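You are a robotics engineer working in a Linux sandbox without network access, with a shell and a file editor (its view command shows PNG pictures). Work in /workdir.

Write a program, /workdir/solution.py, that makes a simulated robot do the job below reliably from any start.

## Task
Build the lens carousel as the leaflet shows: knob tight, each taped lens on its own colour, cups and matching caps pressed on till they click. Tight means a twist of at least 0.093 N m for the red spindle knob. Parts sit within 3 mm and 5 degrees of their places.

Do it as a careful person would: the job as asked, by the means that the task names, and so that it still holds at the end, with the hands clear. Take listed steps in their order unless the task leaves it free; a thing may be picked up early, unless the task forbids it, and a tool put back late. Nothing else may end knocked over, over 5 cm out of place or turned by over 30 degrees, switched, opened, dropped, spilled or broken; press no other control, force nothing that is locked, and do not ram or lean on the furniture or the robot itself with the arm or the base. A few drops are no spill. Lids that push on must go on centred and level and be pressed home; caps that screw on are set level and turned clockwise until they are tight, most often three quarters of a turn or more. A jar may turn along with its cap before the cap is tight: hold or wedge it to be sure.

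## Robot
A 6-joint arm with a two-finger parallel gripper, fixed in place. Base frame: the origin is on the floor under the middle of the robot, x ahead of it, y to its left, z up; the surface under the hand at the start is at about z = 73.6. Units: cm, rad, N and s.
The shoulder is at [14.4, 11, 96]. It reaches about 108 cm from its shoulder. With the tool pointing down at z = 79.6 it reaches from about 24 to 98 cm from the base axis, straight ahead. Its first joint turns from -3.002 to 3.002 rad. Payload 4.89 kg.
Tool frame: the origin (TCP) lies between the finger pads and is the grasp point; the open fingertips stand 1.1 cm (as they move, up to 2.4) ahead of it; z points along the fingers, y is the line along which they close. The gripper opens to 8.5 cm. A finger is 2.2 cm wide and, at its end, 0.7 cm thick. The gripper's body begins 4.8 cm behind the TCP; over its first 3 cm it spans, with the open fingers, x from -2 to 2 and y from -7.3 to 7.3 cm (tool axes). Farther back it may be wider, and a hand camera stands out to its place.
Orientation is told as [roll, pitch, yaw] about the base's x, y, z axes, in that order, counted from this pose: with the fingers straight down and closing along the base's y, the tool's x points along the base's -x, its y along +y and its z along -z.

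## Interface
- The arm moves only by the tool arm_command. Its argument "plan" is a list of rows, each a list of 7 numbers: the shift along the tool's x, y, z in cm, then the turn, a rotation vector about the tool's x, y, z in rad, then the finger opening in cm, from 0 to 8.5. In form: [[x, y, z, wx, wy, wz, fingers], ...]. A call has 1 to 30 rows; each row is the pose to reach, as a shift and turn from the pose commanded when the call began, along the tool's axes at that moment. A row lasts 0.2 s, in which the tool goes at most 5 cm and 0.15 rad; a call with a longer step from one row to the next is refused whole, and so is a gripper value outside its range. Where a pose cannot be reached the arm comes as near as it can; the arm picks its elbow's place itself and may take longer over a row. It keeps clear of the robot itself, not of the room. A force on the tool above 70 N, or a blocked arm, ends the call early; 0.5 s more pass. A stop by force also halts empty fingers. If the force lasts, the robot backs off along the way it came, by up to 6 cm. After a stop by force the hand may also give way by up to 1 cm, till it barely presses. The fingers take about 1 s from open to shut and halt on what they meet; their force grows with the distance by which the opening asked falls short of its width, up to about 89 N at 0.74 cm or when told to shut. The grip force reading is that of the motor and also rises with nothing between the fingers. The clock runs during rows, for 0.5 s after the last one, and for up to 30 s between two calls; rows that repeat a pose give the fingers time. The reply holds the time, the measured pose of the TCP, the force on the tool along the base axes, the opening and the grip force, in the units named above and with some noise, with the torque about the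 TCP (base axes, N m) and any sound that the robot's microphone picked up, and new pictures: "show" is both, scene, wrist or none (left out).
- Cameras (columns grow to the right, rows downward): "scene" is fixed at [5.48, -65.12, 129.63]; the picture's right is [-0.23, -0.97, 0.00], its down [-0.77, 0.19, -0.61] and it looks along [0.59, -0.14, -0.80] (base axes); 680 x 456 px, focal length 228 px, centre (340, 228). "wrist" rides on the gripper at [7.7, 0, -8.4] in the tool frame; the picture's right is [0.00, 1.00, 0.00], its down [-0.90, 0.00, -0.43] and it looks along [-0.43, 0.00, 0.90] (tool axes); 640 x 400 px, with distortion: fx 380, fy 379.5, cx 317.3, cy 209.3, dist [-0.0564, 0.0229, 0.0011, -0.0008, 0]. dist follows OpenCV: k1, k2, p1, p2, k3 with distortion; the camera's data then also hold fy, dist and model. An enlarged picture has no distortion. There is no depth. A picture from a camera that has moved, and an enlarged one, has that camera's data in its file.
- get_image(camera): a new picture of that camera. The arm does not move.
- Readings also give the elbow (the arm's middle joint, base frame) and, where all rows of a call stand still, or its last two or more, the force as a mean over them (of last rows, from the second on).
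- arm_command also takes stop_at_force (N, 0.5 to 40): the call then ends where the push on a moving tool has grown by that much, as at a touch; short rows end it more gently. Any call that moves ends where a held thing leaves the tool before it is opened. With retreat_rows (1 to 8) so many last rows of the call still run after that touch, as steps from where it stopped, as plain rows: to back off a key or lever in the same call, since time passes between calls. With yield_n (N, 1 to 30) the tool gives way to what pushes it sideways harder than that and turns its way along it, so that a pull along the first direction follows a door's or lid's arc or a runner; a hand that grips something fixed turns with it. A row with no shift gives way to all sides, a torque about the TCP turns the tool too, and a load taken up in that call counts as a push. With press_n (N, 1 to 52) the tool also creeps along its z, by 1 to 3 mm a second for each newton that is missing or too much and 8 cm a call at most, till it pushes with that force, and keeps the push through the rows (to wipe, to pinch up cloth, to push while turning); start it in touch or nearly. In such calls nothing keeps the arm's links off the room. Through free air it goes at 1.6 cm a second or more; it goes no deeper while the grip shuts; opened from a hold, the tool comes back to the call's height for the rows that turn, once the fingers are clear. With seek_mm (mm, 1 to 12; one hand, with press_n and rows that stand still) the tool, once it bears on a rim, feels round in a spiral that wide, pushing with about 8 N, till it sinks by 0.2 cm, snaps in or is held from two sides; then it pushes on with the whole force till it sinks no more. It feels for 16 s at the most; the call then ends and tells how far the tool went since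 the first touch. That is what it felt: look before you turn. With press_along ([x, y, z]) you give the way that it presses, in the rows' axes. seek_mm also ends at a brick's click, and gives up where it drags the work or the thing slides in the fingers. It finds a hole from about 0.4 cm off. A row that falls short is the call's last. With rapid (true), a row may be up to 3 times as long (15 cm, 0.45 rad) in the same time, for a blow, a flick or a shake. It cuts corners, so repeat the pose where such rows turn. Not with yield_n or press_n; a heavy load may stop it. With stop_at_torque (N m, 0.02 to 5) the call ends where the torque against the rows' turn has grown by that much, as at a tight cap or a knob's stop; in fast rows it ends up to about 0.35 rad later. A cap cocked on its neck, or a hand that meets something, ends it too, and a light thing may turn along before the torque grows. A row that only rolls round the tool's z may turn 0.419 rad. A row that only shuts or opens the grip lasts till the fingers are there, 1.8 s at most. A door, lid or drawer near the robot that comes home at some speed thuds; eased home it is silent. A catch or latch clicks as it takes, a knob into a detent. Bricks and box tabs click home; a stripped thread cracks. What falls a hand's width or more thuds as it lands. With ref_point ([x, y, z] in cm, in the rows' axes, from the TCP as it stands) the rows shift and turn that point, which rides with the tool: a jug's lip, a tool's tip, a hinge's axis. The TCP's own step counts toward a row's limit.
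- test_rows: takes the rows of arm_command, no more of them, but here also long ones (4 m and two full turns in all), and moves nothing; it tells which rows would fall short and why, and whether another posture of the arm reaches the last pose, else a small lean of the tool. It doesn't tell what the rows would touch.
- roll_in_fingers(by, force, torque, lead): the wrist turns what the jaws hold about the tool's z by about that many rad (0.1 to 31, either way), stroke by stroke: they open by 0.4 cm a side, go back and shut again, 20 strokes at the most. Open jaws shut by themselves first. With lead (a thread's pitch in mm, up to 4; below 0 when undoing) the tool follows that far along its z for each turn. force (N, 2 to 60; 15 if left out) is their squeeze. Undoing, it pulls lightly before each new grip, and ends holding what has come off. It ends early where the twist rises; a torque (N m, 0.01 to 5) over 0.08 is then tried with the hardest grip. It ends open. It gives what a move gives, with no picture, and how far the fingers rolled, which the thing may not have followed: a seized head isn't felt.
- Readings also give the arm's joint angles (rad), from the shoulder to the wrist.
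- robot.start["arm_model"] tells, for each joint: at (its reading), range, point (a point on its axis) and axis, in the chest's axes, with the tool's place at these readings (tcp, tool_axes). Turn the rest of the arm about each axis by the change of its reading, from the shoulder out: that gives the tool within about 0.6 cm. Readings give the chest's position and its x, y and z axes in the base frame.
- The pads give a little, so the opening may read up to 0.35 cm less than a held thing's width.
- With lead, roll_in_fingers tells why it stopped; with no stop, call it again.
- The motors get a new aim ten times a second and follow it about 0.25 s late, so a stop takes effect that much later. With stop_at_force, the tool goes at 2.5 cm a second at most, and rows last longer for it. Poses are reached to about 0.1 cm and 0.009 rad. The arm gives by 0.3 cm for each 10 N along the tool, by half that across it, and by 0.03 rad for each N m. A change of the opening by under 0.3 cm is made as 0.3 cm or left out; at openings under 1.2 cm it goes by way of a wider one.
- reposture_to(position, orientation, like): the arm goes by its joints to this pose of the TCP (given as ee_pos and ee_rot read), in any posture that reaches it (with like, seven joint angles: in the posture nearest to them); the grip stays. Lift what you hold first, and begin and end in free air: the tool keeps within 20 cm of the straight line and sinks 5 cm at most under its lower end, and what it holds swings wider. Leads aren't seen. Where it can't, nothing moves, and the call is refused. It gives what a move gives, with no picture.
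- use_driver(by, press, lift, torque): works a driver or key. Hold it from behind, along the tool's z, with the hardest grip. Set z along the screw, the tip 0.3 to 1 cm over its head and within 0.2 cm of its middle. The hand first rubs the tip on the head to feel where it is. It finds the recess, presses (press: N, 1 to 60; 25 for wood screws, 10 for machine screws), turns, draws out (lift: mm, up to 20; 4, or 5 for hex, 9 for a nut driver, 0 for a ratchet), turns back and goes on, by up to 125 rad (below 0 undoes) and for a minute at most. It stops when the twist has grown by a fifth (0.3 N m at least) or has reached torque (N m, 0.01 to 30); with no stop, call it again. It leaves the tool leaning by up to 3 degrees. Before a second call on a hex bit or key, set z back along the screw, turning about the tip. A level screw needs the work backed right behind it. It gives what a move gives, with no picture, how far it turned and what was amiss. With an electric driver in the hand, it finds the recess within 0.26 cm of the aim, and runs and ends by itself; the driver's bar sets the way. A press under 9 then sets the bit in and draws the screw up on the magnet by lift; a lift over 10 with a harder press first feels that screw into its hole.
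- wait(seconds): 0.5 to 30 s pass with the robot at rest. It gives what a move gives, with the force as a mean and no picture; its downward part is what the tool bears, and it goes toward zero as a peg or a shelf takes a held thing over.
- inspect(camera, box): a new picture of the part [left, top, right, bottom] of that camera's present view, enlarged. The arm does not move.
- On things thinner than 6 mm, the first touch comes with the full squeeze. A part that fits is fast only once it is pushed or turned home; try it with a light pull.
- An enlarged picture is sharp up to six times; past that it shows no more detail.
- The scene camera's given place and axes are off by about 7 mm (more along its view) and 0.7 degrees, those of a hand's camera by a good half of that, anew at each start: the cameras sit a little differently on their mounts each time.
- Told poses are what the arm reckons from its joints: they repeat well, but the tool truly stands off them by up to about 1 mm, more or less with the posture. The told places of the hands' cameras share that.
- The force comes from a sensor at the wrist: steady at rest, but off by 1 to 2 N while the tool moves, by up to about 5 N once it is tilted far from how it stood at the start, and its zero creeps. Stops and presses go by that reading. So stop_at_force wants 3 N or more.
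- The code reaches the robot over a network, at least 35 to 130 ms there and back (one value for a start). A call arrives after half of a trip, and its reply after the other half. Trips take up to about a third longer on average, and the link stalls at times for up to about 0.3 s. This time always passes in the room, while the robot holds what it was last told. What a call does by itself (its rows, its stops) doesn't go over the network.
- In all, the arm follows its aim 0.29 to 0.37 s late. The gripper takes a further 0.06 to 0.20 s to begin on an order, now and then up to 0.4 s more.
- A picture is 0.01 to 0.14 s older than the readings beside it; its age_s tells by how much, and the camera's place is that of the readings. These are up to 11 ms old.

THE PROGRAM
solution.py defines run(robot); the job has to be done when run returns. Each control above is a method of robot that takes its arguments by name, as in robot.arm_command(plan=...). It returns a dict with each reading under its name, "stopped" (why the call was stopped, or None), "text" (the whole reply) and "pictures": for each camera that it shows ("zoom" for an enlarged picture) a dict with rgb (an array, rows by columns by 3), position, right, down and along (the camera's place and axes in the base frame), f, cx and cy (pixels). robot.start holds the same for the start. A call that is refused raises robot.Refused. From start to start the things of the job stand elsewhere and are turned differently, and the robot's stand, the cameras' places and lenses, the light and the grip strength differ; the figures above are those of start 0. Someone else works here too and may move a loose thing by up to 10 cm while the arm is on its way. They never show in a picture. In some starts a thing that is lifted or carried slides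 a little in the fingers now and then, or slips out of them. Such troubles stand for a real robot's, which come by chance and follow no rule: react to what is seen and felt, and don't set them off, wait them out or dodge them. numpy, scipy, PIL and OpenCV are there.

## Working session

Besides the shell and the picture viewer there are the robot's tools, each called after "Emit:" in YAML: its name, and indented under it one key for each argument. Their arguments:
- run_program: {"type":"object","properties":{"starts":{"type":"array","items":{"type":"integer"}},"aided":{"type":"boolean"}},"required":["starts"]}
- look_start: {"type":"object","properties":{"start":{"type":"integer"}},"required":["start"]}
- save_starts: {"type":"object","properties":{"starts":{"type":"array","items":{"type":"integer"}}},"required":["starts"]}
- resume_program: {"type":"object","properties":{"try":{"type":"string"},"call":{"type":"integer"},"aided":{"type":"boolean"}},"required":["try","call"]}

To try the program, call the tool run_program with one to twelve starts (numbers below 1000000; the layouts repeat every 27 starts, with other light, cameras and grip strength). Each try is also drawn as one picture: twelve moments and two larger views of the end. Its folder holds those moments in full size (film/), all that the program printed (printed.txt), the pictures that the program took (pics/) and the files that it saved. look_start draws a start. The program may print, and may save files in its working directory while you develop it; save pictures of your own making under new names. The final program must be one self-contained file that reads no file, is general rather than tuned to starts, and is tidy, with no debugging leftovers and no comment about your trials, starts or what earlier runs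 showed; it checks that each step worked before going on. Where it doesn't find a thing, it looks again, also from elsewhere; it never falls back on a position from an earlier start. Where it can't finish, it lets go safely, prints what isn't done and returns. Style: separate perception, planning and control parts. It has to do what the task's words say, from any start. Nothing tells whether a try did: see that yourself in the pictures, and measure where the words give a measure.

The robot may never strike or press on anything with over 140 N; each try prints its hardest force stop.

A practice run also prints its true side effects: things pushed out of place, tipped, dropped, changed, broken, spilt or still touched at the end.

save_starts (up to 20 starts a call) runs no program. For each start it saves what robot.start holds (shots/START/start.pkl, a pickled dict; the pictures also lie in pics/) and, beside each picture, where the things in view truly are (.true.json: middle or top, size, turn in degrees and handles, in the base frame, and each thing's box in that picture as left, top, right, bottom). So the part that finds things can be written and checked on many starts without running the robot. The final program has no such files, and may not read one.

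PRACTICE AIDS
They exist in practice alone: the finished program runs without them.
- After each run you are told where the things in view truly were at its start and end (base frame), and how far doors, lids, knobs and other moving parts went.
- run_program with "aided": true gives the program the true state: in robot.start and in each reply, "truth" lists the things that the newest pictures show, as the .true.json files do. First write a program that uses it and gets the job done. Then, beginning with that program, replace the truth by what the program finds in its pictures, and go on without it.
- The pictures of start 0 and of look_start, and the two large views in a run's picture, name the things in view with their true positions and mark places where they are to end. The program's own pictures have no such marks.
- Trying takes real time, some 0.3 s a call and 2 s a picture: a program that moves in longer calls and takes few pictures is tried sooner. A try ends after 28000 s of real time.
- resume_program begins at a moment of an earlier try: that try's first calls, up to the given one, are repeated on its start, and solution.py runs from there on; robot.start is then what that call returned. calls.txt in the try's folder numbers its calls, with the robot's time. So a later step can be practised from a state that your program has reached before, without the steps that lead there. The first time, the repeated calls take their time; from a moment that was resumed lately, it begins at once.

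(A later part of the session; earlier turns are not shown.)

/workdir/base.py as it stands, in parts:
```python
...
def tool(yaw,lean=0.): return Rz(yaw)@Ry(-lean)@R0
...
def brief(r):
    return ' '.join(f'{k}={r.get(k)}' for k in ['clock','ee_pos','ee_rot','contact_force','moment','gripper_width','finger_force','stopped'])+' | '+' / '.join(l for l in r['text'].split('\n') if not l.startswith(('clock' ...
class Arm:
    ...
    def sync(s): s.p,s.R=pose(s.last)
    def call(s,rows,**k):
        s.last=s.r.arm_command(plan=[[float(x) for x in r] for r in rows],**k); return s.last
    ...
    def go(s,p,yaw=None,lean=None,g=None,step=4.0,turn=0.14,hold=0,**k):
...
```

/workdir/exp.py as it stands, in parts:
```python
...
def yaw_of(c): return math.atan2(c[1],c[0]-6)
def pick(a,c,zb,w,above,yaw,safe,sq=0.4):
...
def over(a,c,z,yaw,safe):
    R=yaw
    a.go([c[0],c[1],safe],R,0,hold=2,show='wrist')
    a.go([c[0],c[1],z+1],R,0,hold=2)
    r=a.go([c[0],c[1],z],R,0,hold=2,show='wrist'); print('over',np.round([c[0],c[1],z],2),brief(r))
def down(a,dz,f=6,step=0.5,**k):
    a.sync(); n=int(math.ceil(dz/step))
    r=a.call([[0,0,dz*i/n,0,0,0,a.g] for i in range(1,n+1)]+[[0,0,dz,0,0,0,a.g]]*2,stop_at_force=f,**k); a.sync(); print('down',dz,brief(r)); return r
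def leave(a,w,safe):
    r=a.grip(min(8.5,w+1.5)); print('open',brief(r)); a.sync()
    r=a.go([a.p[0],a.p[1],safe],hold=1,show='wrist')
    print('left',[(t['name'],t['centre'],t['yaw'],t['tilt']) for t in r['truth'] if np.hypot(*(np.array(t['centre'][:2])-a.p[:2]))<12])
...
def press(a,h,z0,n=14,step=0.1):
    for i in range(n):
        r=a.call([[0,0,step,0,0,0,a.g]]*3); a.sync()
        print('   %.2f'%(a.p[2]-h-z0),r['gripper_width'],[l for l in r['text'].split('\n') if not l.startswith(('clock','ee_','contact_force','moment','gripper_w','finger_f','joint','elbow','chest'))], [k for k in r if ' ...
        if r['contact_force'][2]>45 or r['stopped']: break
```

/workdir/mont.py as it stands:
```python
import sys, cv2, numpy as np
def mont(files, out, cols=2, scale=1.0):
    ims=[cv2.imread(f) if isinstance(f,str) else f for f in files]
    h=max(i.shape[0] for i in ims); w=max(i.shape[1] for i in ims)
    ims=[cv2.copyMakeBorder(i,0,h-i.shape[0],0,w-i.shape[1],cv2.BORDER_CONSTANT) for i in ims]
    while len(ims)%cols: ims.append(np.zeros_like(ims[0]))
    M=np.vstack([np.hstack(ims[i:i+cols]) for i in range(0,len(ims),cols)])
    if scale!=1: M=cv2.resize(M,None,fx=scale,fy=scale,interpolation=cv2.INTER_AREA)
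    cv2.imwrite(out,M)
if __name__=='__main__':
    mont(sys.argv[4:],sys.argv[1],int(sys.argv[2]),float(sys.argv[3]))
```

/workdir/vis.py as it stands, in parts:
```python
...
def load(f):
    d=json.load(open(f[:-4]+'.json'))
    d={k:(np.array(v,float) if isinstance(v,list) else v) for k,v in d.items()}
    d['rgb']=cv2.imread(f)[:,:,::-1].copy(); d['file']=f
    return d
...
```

View /workdir/start0/pics/000_scene.png

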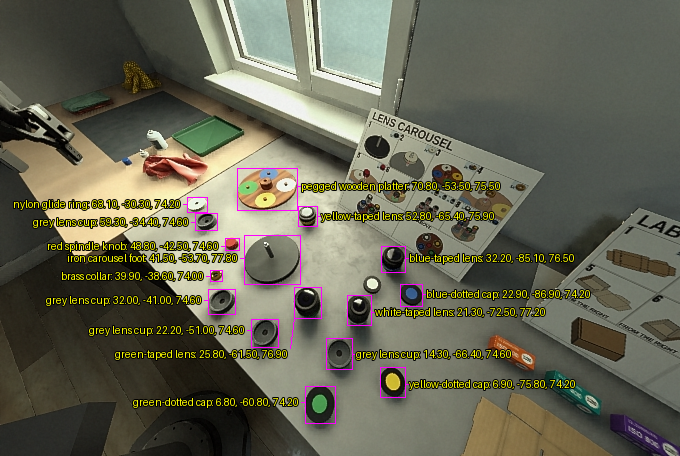

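View /workdir/start0/pics/000_wrist.png

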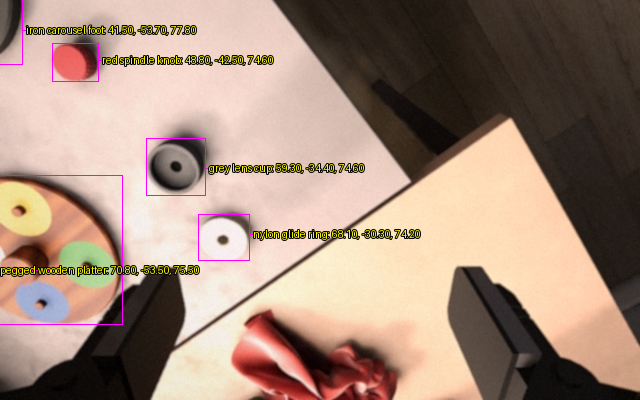

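```bash
cd /workdir; python3 mont.py tmp/a.png 3 0.9 shots/{1,2,3,4,5,6,7,8,9}/pics/000_scene.png; python3 mont.py tmp/b.png 3 0.8 shots/{1,2,3,4,5,6,7,8,9,10,11,12}/pics/000_wrist.png; cat shots/1/pics/000_scene.true.json | head -c 1500; python3 -c "
import pickle
for i in range(20):
    s=pickle.load(open(f'shots/{i}/start.pkl','rb')); print(i,s['ee_pos'],s['ee_rot'],s['joint angles'],s['pictures']['scene']['position'],s['pictures']['scene']['f'],s['pictures']['scene']['rgb'].shape,s['pictures']['wrist']['f'])
print(s.keys()); print(s['arm_model'])
"
```

```text
{"time_s": 0.0, "things": [{"name": "iron carousel foot", "centre": [73.7, -35.9, 77.4], "size": [15.0, 15.0, 8.4], "yaw": -124.0, "tilt": 0, "foot_top_z": [73.2, 81.6], "box": [236, 247, 276, 277]}, {"name": "nylon glide ring", "centre": [78.7, -9.9, 73.8], "size": [5.6, 5.6, 1.2], "yaw": 68.0, "tilt": 0, "foot_top_z": [73.2, 74.4], "box": [187, 249, 203, 260]}, {"name": "pegged wooden platter", "centre": [94.9, -21.6, 75.1], "size": [20.4, 20.4, 3.8], "yaw": -163.0, "tilt": 0, "foot_top_z": [73.2, 77.0], "box": [211, 214, 258, 244]}, {"name": "brass collar", "centre": [68.8, -1.4, 73.6], "size": [2.8, 2.8, 0.8], "yaw": -139.0, "tilt": 0, "foot_top_z": [73.2, 74.0], "box": [157, 271, 166, 278]}, {"name": "blue-taped lens", "centre": [64.5, -48.7, 76.1], "size": [5.5, 5.5, 5.8], "yaw": -59.0, "tilt": 0, "foot_top_z": [73.2, 79.0], "box": [277, 265, 294, 285]}, {"name": "green-taped lens", "centre": [34.5, -65.3, 76.5], "size": [5.7, 5.7, 6.6], "yaw": -139.0, "tilt": 0, "foot_top_z": [73.2, 79.8], "box": [323, 344, 344, 373]}, {"name": "yellow-taped lens", "centre": [86.3, -41.2, 75.6], "size": [5.3, 5.3, 4.7], "yaw": -17.0, "tilt": 0, "foot_top_z": [73.2, 77.9], "box": [268, 229, 281, 244]}, {"name": "white-taped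 lens", "centre": [73.4, -52.0, 76.9], "size": [5.1, 5.1, 7.3], "yaw": -121.0, "tilt": 0, "foot_top_z": [73.2, 80.5], "box": [289, 245, 304, 266]}, {"name": "red spindle knob", "centre": [77.6, 3.4, 74.2], "size": [3.2, 3.2, 2.0], "yaw": 105.0, "tilt": 0, "foot_top_z"0 [53.74, -19.7, 103.74] [0.0, 0.0, 0.0] [-0.654, 0.049, 0.0, 1.792, 1.843, 1.571, -0.654] [  5.48 -65.12 129.63] 227.9 (456, 680, 3) 380.0
1 [56.05, 1.78, 107.9] [0.0, 0.0, 0.0] [-0.236, -0.01, 0.0, 1.745, 1.735, 1.571, -0.236] [  5.62 -65.04 145.39] 242.5 (456, 680, 3) 380.0
2 [26.57, -58.66, 100.47] [0.0, 0.0, 0.0] [-1.45, 0.318, 0.0, 1.555, 1.873, 1.571, -1.45] [ 40.25  49.26 129.67] 307.0 (456, 680, 3) 380.0
3 [17.28, -45.03, 99.55] [0.002, 0.0, 0.002] [-1.618, -0.044, 0.0, 1.998, 1.953, 1.571, -1.62] [ 22.35 -50.09 145.21] 272.8 (456, 680, 3) 380.0
4 [31.0, -54.79, 105.88] [0.0, 0.0, 0.0] [-1.367, 0.241, 0.0, 1.513, 1.756, 1.571, -1.367] [  5.25 -64.73 129.78] 254.2 (456, 680, 3) 380.0
5 [30.05, -42.06, 109.81] [-0.002, 0.0, 0.0] [-1.332, -0.058, 0.0, 1.742, 1.686, 1.571, -1.333] [ 39.99 -64.65 130.53] 227.9 (456, 680, 3) 380.0
6 [3.79, -49.37, 100.07] [0.002, 0.0, 0.0] [-1.888, 0.026, 0.0, 1.916, 1.941, 1.573, -1.888] [ 22.25 -49.68 145.82] 227.9 (456, 680, 3) 380.0
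7 [48.38, -3.94, 103.52] [-0.002, 0.0, 0.002] [-0.412, -0.176, 0.0, 2.009, 1.833, 1.571, -0.414] [ 22.09 -64.83 130.54] 227.9 (456, 680, 3) 380.0
8 [38.37, -20.16, 110.2] [-0.002, 0.0, 0.0] [-0.916, -0.323, 0.0, 1.943, 1.621, 1.571, -0.916] [ 22.   -64.73 146.58] 227.9 (456, 680, 3) 380.0
9 [52.79, 18.71, 106.06] [-0.002, 0.0, 0.003] [0.112, 0.005, 0.0, 1.777, 1.784, 1.573, 0.11] [ 40.2  -64.57 146.2 ] 269.4 (456, 680, 3) 380.0
10 [40.37, -22.62, 102.31] [-0.002, 0.0, 0.0] [-0.913, -0.208, 0.0, 2.065, 1.859, 1.571, -0.913] [ 22.29 -64.8  146.9 ] 320.2 (456, 680, 3) 380.0
11 [44.91, -2.43, 103.37] [0.0, 0.0, 0.0] [-0.414, -0.274, 0.0, 2.086, 1.812, 1.571, -0.414] [ 40.08 -49.69 146.8 ] 243.5 (456, 680, 3) 380.0
12 [11.24, -47.83, 110.27] [0.0, 0.0, 0.002] [-1.744, -0.066, 0.0, 1.737, 1.672, 1.571, -1.745] [ 22.17 -50.11 146.72] 266.2 (456, 680, 3) 380.0
13 [50.2, -22.91, 108.58] [-0.002, 0.0, 0.0] [-0.75, -0.019, 0.0, 1.737, 1.717, 1.573, -0.75] [ 22.31 -64.81 145.85] 282.5 (456, 680, 3) 380.0
14 [19.56, -40.62, 105.52] [-0.002, 0.0, 0.0] [-1.567, -0.183, 0.0, 1.962, 1.78, 1.571, -1.567] [ 39.95 -49.79 145.15] 227.9 (456, 680, 3) 380.0
15 [54.63, -12.74, 110.1] [-0.004, 0.0, 0.001] [-0.525, -0.012, 0.0, 1.691, 1.679, 1.573, -0.525] [ 22.39 -64.79 129.86] 227.9 (456, 680, 3) 380.0
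16 [59.56, -22.09, 103.15] [0.0, 0.0, 0.0] [-0.625, 0.202, 0.0, 1.634, 1.836, 1.571, -0.623] [ 22.42 -64.86 129.01] 227.9 (456, 680, 3) 380.0
17 [17.01, -57.61, 102.16] [0.0, 0.0, 0.0] [-1.613, 0.225, 0.0, 1.632, 1.857, 1.571, -1.613] [ 39.96 -64.72 146.48] 262.1 (456, 680, 3) 380.0
18 [-4.61, -55.86, 103.39] [0.0, 0.0, 0.0] [-1.997, 0.175, 0.0, 1.66, 1.836, 1.571, -1.997] [ 22.09 -50.18 146.54] 269.5 (456, 680, 3) 380.0
19 [14.38, -44.06, 100.87] [0.0, 0.0, 0.0] [-1.686, -0.096, 0.0, 2.011, 1.915, 1.571, -1.688] [ 40.06 -64.77 145.43] 281.4 (456, 680, 3) 380.0
dict_keys(['stopped', 'text', 'clock', 'ee_pos', 'ee_rot', 'contact_force', 'moment', 'gripper_width', 'finger_force', 'joint angles', 'elbow', 'chest position', 'chest axes', 'pictures', 'arm_model'])
{'at': [-1.68669, -0.09582, 0.0, 2.01097, 1.91428, 1.57062, -1.68721], 'range': [[-2.96706, 2.96706], [-1.65806, 1.95477], [0.0, 0.0], [0.03491, 2.86234], [-1.15192, 4.76475], [-2.96706, 2.96706], [-3.05433, 3.05433]], 'point': [[6.0, 0.0, 0.0], [19.71, -1.6, 0.0], [19.71, -1.6, 0.0], [7.17, 3.96, 42.3], [2.9, -32.69, 29.08], [15.51, -34.16, 29.08], [14.36, -44.09, 19.07]], 'axis': [[0.0, 0.0, 1.0], [0.9933, -0.1156, 0.0], [0.0, 0.0, 0.0], [0.9933, -0.1156, 0.0], [-0.9933, 0.1156, 0.0], [0.1156, 0.9933, 0.0007], [0.0003, 0.0007, -1.0]], 'slides': [False, False, False, False, False, False, False], 'tcp': [14.36, -44.08, 4.86], 'tool_axes': [[-1.0, -0.0005, -0.0003], [-0.0005, 1.0, 0.0007], [0.0003, 0.0007, -1.0]]}
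```

View /workdir/tmp/a.png

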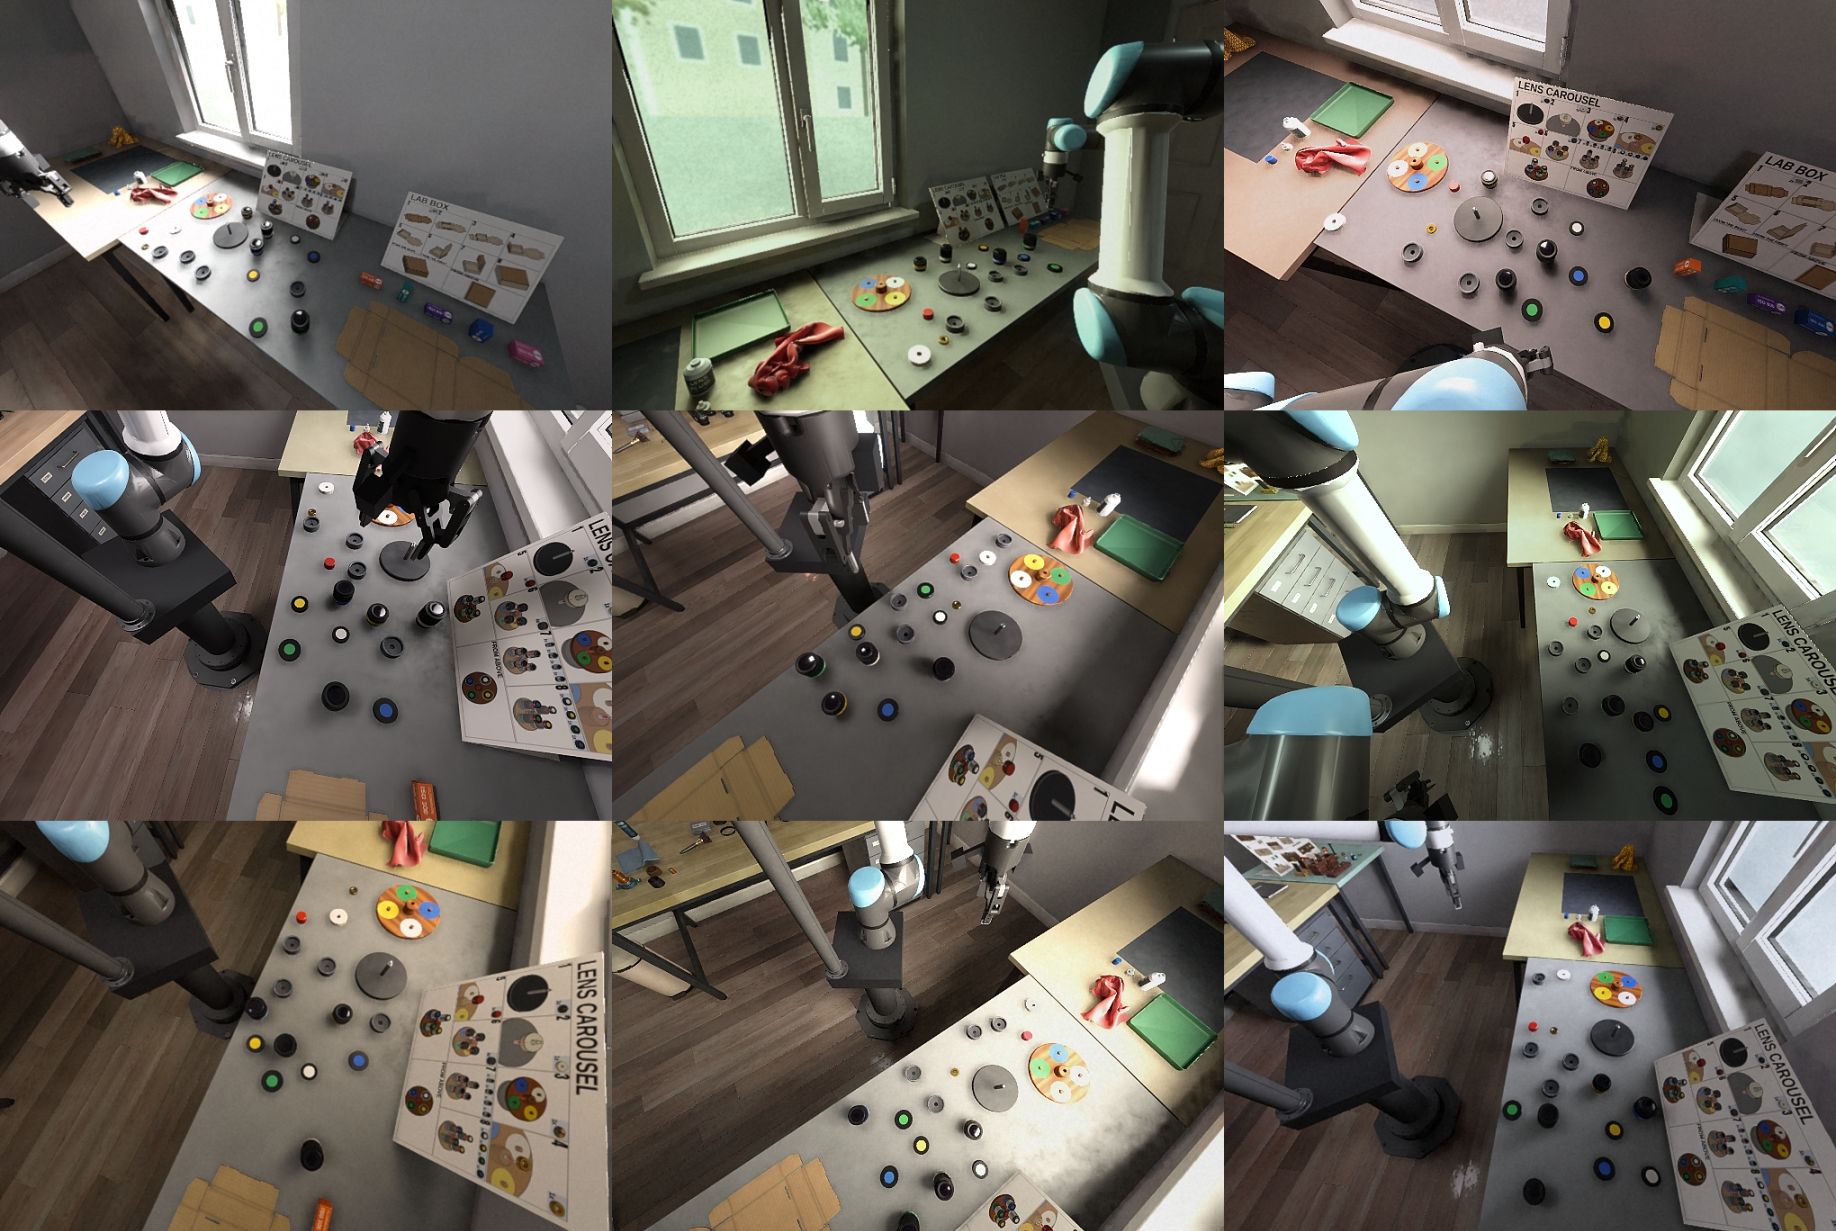

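View /workdir/tmp/b.png

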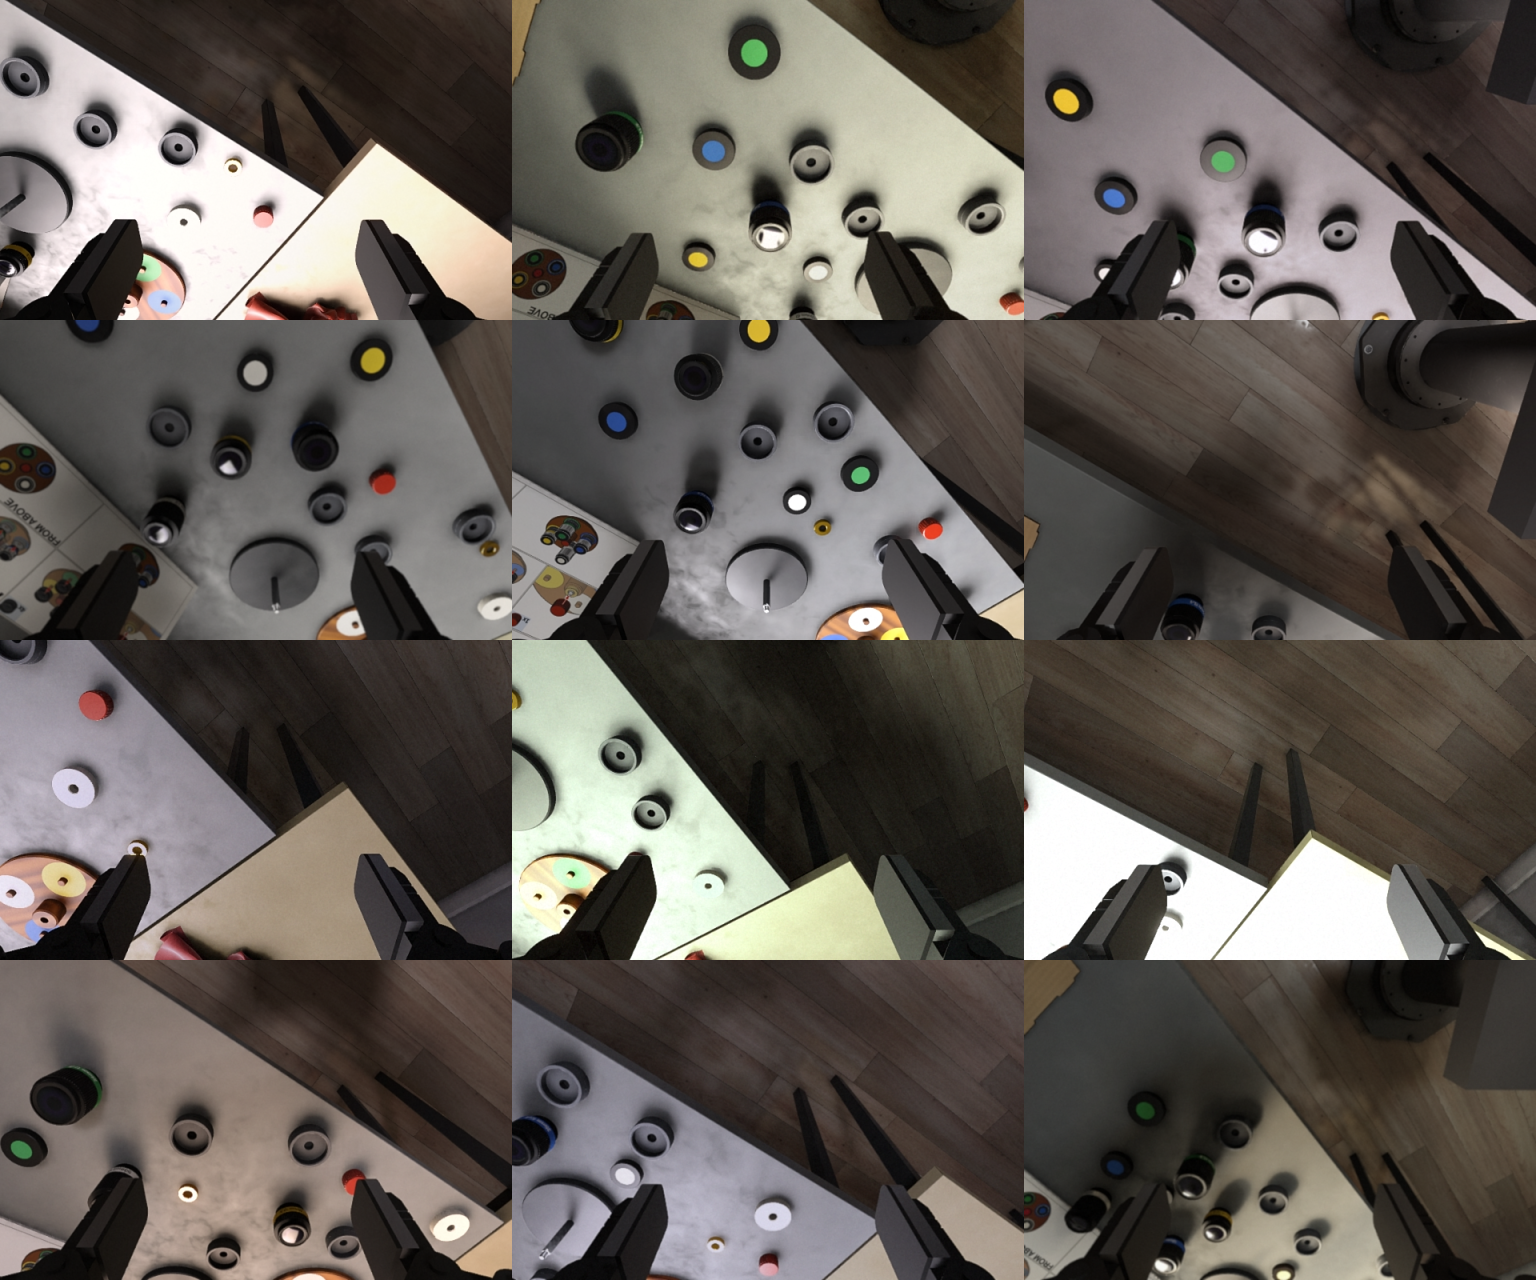

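```bash
cd /workdir; tail -n 30 runs/010_start0/printed.txt | cut -c1-330; tail -n 8 runs/010_start0/calls.txt | cut -c1-200; python3 -c "
import json,collections
S=collections.defaultdict(set)
for i in range(20):
    for t in json.load(open(f'shots/{i}/pics/000_scene.true.json'))['things']: S[t['name']].add(tuple(t['size']))
for k,v in S.items(): print(k,v)
"
```

```text
grip clock=567.9 ee_pos=[21.25, -72.53, 80.13] ee_rot=[0.0, 0.0, -1.361] contact_force=[0.0, 0.0, -0.1] moment=[-0.02, 0.02, -0.01] gripper_width=5.07 finger_force=84.0 stopped=None | mean force: [0.21, 0.08, 0.0] / joints allow a turn about the tool's z of: [3.142, -2.793]
lift clock=570.1 ee_pos=[21.3, -72.46, 98.59] ee_rot=[0.0, 0.0, -1.361] contact_force=[0.1, -0.3, -1.9] moment=[0.03, 0.0, -0.02] gripper_width=5.07 finger_force=84.7 stopped=None | mean force: [-0.11, 0.16, -1.42] / joints allow a turn about the tool's z of: [3.142, -2.793]
over [ 38.29 -59.36  86.64] clock=575.5 ee_pos=[38.24, -59.29, 86.72] ee_rot=[-0.003, -0.004, -2.085] contact_force=[0.1, -0.2, -1.1] moment=[0.04, 0.02, -0.01] gripper_width=5.07 finger_force=84.0 stopped=None | mean force: [0.16, -0.26, -1.29] / joints allow a turn about the tool's z of: [2.094, -3.84]
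down 2.0 clock=577.2 ee_pos=[38.26, -59.37, 85.14] ee_rot=[-0.001, -0.002, -2.085] contact_force=[0.9, 0.1, 0.5] moment=[-0.02, 0.09, -0.01] gripper_width=5.07 finger_force=83.9 stopped=stopped in row 5: the force on the tool changed by as much as was asked; the commanded pose now lies on the row's line, as far along as the tool
bottom at 5.0979519438411245
   5.09 5.07 ['mean force: [0.69, 0.28, 2.11]'] []
   5.08 5.07 ['mean force: [0.48, 0.49, 4.11]'] []
   5.07 5.07 ['mean force: [0.27, 0.68, 6.1]'] []
   5.07 5.07 ['mean force: [0.32, 0.62, 6.53]'] []
   5.06 5.07 ['mean force: [0.03, 1.04, 8.73]'] []
   5.06 5.07 ['mean force: [-0.31, -0.27, 10.63]'] []
   5.06 5.07 ['mean force: [-1.11, 1.55, 12.56]'] []
   5.05 5.07 ['mean force: [-1.51, 0.47, 14.65]'] []
open clock=590.6 ee_pos=[38.27, -59.4, 85.14] ee_rot=[0.0, 0.002, -2.084] contact_force=[-0.4, 0.6, -0.3] moment=[-0.09, -0.06, -0.01] gripper_width=6.63 finger_force=0.1 stopped=None | mean force: [-0.37, 0.48, 0.24] / joints allow a turn about the tool's z of: [2.094, -3.84]
left [('pegged wooden platter', [41.6, -53.6, 78.3], 106.0, 0), ('yellow-taped lens', [35.7, -50.4, 80.9], -4.0, 0), ('white-taped lens', [38.3, -59.4, 82.2], 102.0, 0), ('red spindle knob', [41.5, -53.6, 82.1], 112.0, 0), ('grey lens cup', [35.8, -50.5, 78.6], 175.0, 0), ('grey lens cup', [38.4, -59.4, 78.6], 23.0, 0), ('grey l
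== lens blue
Traceback (most recent call last):
  File "solution.py", line 22, in run
    h=pick(a,c,z0,w,H-0.8-2.2 if H>5 else 1.7,best_yaw(c,w,things(done)),safe+4,sq=0.9); done.append(t)
  File "/workdir/exp.py", line 6, in pick
    a.go([a.p[0],a.p[1],safe]); a.go([c[0],c[1],safe],R,0,g=min(8.5,w+2.2))
                                ~~~~^^^^^^^^^^^^^^^^^^^^^^^^^^^^^^^^^^^^^^^
  File "/workdir/base.py", line 36, in go
    if 'out of reach' in r['text']: raise RuntimeError('SHORT '+brief(r))
                                    ^^^^^^^^^^^^^^^^^^^^^^^^^^^^^^^^^^^^^
RuntimeError: SHORT clock=596.3 ee_pos=[32.34, -84.31, 98.48] ee_rot=[-0.005, 0.0, -0.613] contact_force=[-0.1, 0.1, -1.5] moment=[-0.02, -0.01, -0.01] gripper_width=7.71 finger_force=0.1 stopped=None | out of reach, approached as far as the arm can: row 11 (row 11: joint 3 at its end (1 is at the shoulder); short by 0.9 cm and 
261 583.9 s arm_command
262 585.3 s arm_command
263 586.6 s arm_command
264 588.0 s arm_command
265 590.6 s arm_command
266 592.1 s arm_command
267 593.3 s arm_command
268 596.3 s arm_command
iron carousel foot {(15.0, 15.0, 8.4)}
nylon glide ring {(5.6, 5.6, 1.2)}
pegged wooden platter {(20.4, 20.4, 3.8)}
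brass collar {(2.8, 2.8, 0.8)}
blue-taped lens {(5.5, 5.5, 5.8)}
green-taped lens {(5.7, 5.7, 6.6)}
yellow-taped lens {(5.3, 5.3, 4.7)}
white-taped lens {(5.1, 5.1, 7.3)}
red spindle knob {(3.2, 3.2, 2.0)}
grey lens cup {(5.5, 5.5, 2.1)}
blue-dotted cap {(5.3, 5.3, 1.2)}
green-dotted cap {(5.7, 5.7, 1.2)}
yellow-dotted cap {(4.9, 4.9, 1.2)}
```

View /workdir/runs/010_start0/film.png

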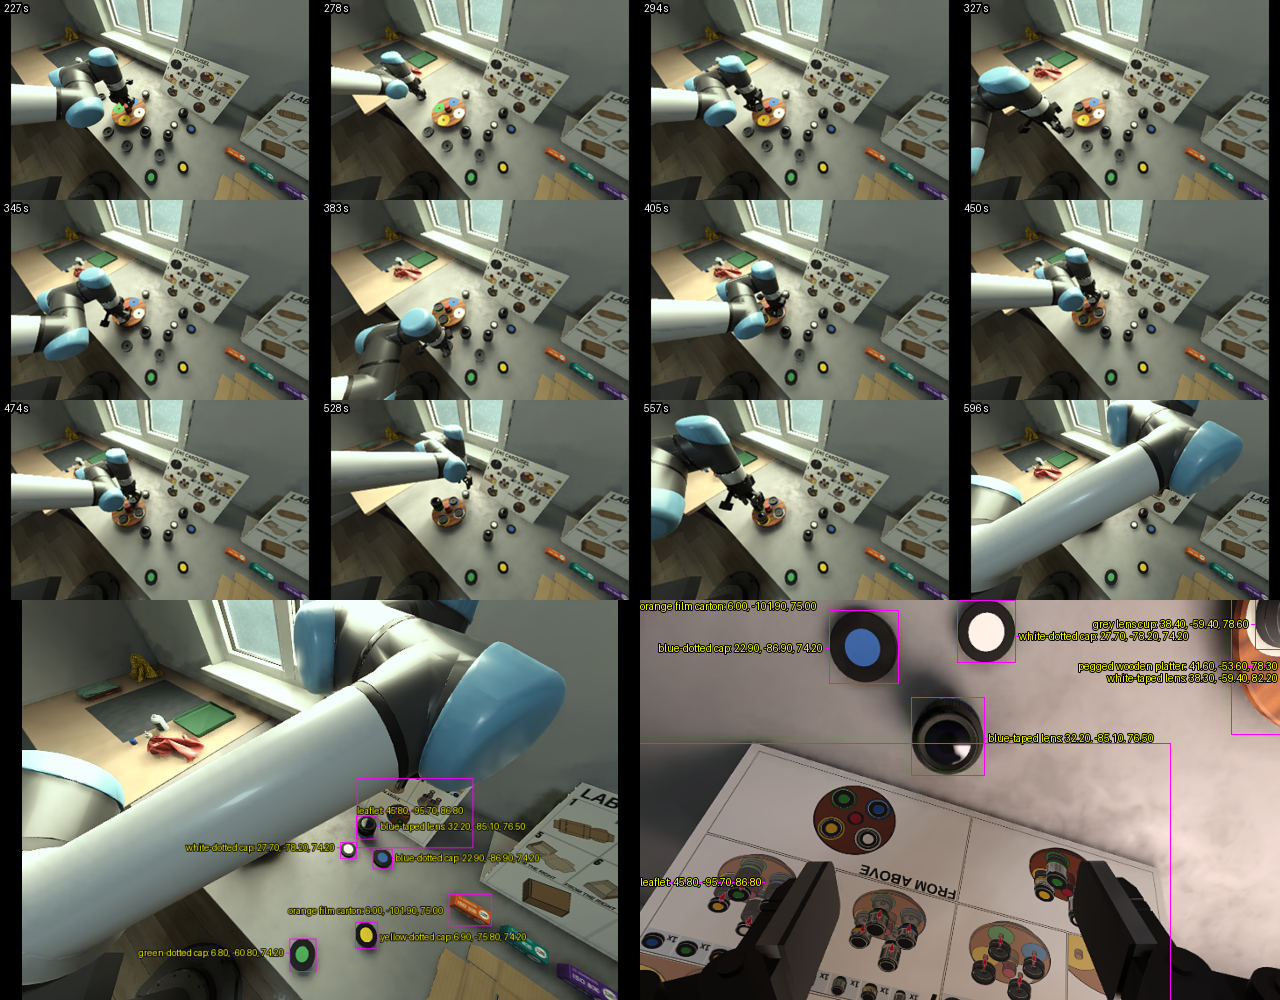

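```bash
cd /workdir; cat > solution.py <<'E'
import sys,os,json
sys.path.insert(0,'/workdir')
from exp import *
def run(robot):
    a=Arm(robot,6.6); z0=73.62; safe=z0+21
    F=np.array([41.55,-53.62]); az=yaw_of(F)
    S=json.load(open('/workdir/shots/0/pics/000_scene.true.json'))['things']+[dict(name='white-dotted cap',centre=[27.7,-78.2,74.2],size=[4.5,4.5,1.2])]
    def things(skip): return [(F,10.2)]+[(t['centre'],t['size'][0]/2) for t in S if t not in skip and t['name'] in('blue-taped lens','blue-dotted cap')]
    ang=dict(green=61.2,yellow=151.2,white=241.2,blue=331.2); done=[]
    def station(col):
        t=math.radians(ang[col]); y=az+(t-az+math.pi/2)%math.pi-math.pi/2
        return F+6.6*np.array([math.cos(t),math.sin(t)]),y
    for col,off in [('yellow',0),('green',0.15),('white',0.0)]:
        H=[t for t in S if t['name']==col+'-taped lens'][0]['size'][2]
        t=[t for t in S if t['name']==col+'-dotted cap'][0]; c=np.array(t['centre'][:2]); print('== cap',col); w=t['size'][0]
        y=yaw_of(c)
        h=pick(a,c,z0,w,0.2,y,safe,sq=0.4); done.append(t)
        q,y=station(col); q=q+off*np.array([math.cos(y),math.sin(y)]); over(a,q,z0+5.5+H+h,y,safe)
        down(a,1.6,f=4,step=0.2); print('bottom at',a.p[2]-h-z0,'top',5+H); press(a,h,z0,18); leave(a,w,safe)
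E
```

```text
(no output)
```

Emit:
resume_program:
  try: "010_start0"
  call: 267
  aided: true

```text
start 0: the program ran to its end; ended at 741 s after 93 calls; force stops 0; side effects: none; picture: runs/011_start0/film.png
truly, at the start (base frame, cm): iron carousel foot middle [41.5, -53.7, 77.8], turned -132.0 degrees; nylon glide ring middle [68.1, -30.3, 74.2], turned -127.0 degrees; pegged wooden platter middle [70.8, -53.5, 75.5], turned 128.0 degrees; brass collar middle [39.9, -38.6, 74.0], turned 173.0 degrees; blue-taped lens middle [32.2, -85.1, 76.5], turned 33.0 degrees; green-taped lens middle [25.8, -61.5, 76.9], turned -153.0 degrees; yellow-taped lens middle [52.8, -65.4, 75.9], turned -29.0 degrees; white-taped lens middle [21.3, -72.5, 77.2], turned 143.0 degrees; red spindle knob middle [48.8, -42.5, 74.6], turned 33.0 degrees; grey lens cup middle [59.3, -34.4, 74.6], turned 156.0 degrees; blue-dotted cap middle [22.9, -86.9, 74.2], turned 175.0 degrees; grey lens cup middle [32.0, -41.0, 74.6], turned 149.0 degrees; green-dotted cap middle [6.8, -60.8, 74.2], turned 35.0 degrees; grey lens cup middle [22.2, -51.0, 74.6], turned 72.0 degrees; yellow-dotted cap middle [6.9, -75.8, 74.2], turned -125.0 degrees; grey lens cup middle [14.3, -66.4, 74.6], turned -48.0 degrees
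truly, at the end (base frame, cm): pegged wooden platter middle [41.6, -53.6, 78.3], turned 107.0 degrees; blue-taped lens middle [32.2, -85.1, 76.5], turned 33.0 degrees; green-taped lens middle [44.6, -47.9, 81.9], turned -159.0 degrees; yellow-taped lens middle [35.7, -50.5, 80.9], turned -2.0 degrees; white-taped lens middle [38.4, -59.4, 82.2], turned 103.0 degrees; red spindle knob middle [41.5, -53.6, 82.1], turned 112.0 degrees; grey lens cup middle [44.6, -47.8, 78.6], turned 74.0 degrees; blue-dotted cap middle [22.9, -86.9, 74.2], turned 175.0 degrees; grey lens cup middle [35.7, -50.5, 78.6], turned 176.0 degrees; green-dotted cap middle [44.6, -47.9, 85.0], turned 7.0 degrees; grey lens cup middle [38.5, -59.4, 78.6], turned 24.0 degrees; yellow-dotted cap middle [35.7, -50.5, 83.1], turned -62.0 degrees; grey lens cup middle [47.4, -56.7, 78.8], turned 0.0 degrees; white-dotted cap middle [38.4, -59.4, 85.7], turned -25.0 degrees; leaflet middle [45.8, -95.7, 86.8], turned -144.0 degrees
truly, parts that move: lab box inner wall turns from 90 (shut) to 0 (open) degrees: 0 at the start, 0 to 0 on the way, 0 at the end; lab box wall top turns from 90 (shut) to 0 (open) degrees: -0 at the start, -0 to -0 on the way, -0 at the end
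2] moment=[-0.12, -0.03, 0.0] gripper_width=4.48 finger_force=32.3 stopped=None | mean force: [0.07, 0.47, -0.14] / joints allow a turn about the tool's z of: [2.269, -3.84]
down 1.6 clock=713.0 ee_pos=[38.35, -59.41, 88.38] ee_rot=[0.007, -0.002, -2.075] contact_force=[0.4, -0.6, -0.7] moment=[0.08, 0.03, 0.0] gripper_width=4.48 finger_force=32.8 stopped=stopped in row 5: the force on the tool changed by as much as was asked; the commanded pose now lies on the row's line, as far along as the tool got | joints allow a turn about the tool's z of: [2.269, -3.84] / stopped in row 5: the force on the tool changed by as much as was asked; the commanded pose now lies on the row's line, as far along as the tool got
bottom at 12.33215288386134 top 12.3
   12.32 4.48 ['mean force: [0.03, -0.7, 0.83]'] []
   12.30 4.48 ['mean force: [-0.44, -0.52, 3.37]'] []
   12.28 4.48 ['mean force: [-0.49, -0.39, 5.55]'] []
   12.25 4.48 ['mean force: [-0.38, -0.16, 7.29]'] []
   12.24 4.48 ['mean force: [-0.87, -1.45, 7.81]'] []
   12.21 4.48 ['mean force: [-1.08, -1.82, 9.34]'] []
   12.17 4.48 ['mean force: [-1.8, -1.14, 11.52]'] []
   12.15 4.48 ['mean force: [-0.7, -0.64, 11.87]'] []
   12.04 4.52 ['mean force: [-0.19, -0.16, 13.13]'] []
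   12.00 4.52 ['mean force: [-0.14, -0.09, 14.1]'] []
   11.95 4.52 ['mean force: [-0.18, -0.08, 15.78]'] []
   11.91 4.52 ['mean force: [-0.17, -0.2, 16.34]'] []
   11.82 4.52 ['mean force: [-0.83, 0.34, 18.0]'] []
   11.26 4.52 ['mean force: [-1.9, 0.77, 17.09]', 'heard: snap'] ['heard']
   11.21 4.52 ['mean force: [0.31, -1.84, 8.72]'] []
   11.20 4.52 ['mean force: [-1.16, -0.93, 10.99]'] []
   11.16 4.48 ['mean force: [-0.45, -0.35, 13.24]'] []
   11.16 4.48 ['mean force: [-1.0, -0.9, 13.54]'] []
open clock=739.6 ee_pos=[38.35, -59.5, 87.25] ee_rot=[0.014, -0.004, -2.075] contact_force=[-0.1, 0.9, -0.5] moment=[-0.13, -0.01, 0.0] gripper_width=6.0 finger_force=0.1 stopped=None | mean force: [0.08, 0.57, 0.0] / joints allow a turn about the tool's z of: [2.269, -3.84]
left [('pegged wooden platter', [41.6, -53.6, 78.3], 107.0, 0), ('yellow-taped lens', [35.7, -50.5, 80.9], -2.0, 0), ('white-taped lens', [38.4, -59.4, 82.2], 103.0, 0), ('red spindle knob', [41.5, -53.6, 82.1], 112.0, 0), ('grey lens cup', [35.7, -50.5, 78.6], 176.0, 0), ('grey lens cup', [38.5, -59.4, 78.6], 24.0, 0), ('yellow-dotted cap', [35.7, -50.5, 83.1], -62.0, 0), ('grey lens cup', [47.4, -56.7, 78.8], 0.0, 0), ('white-dotted cap', [38.4, -59.4, 85.7], -25.0, 0)]
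```

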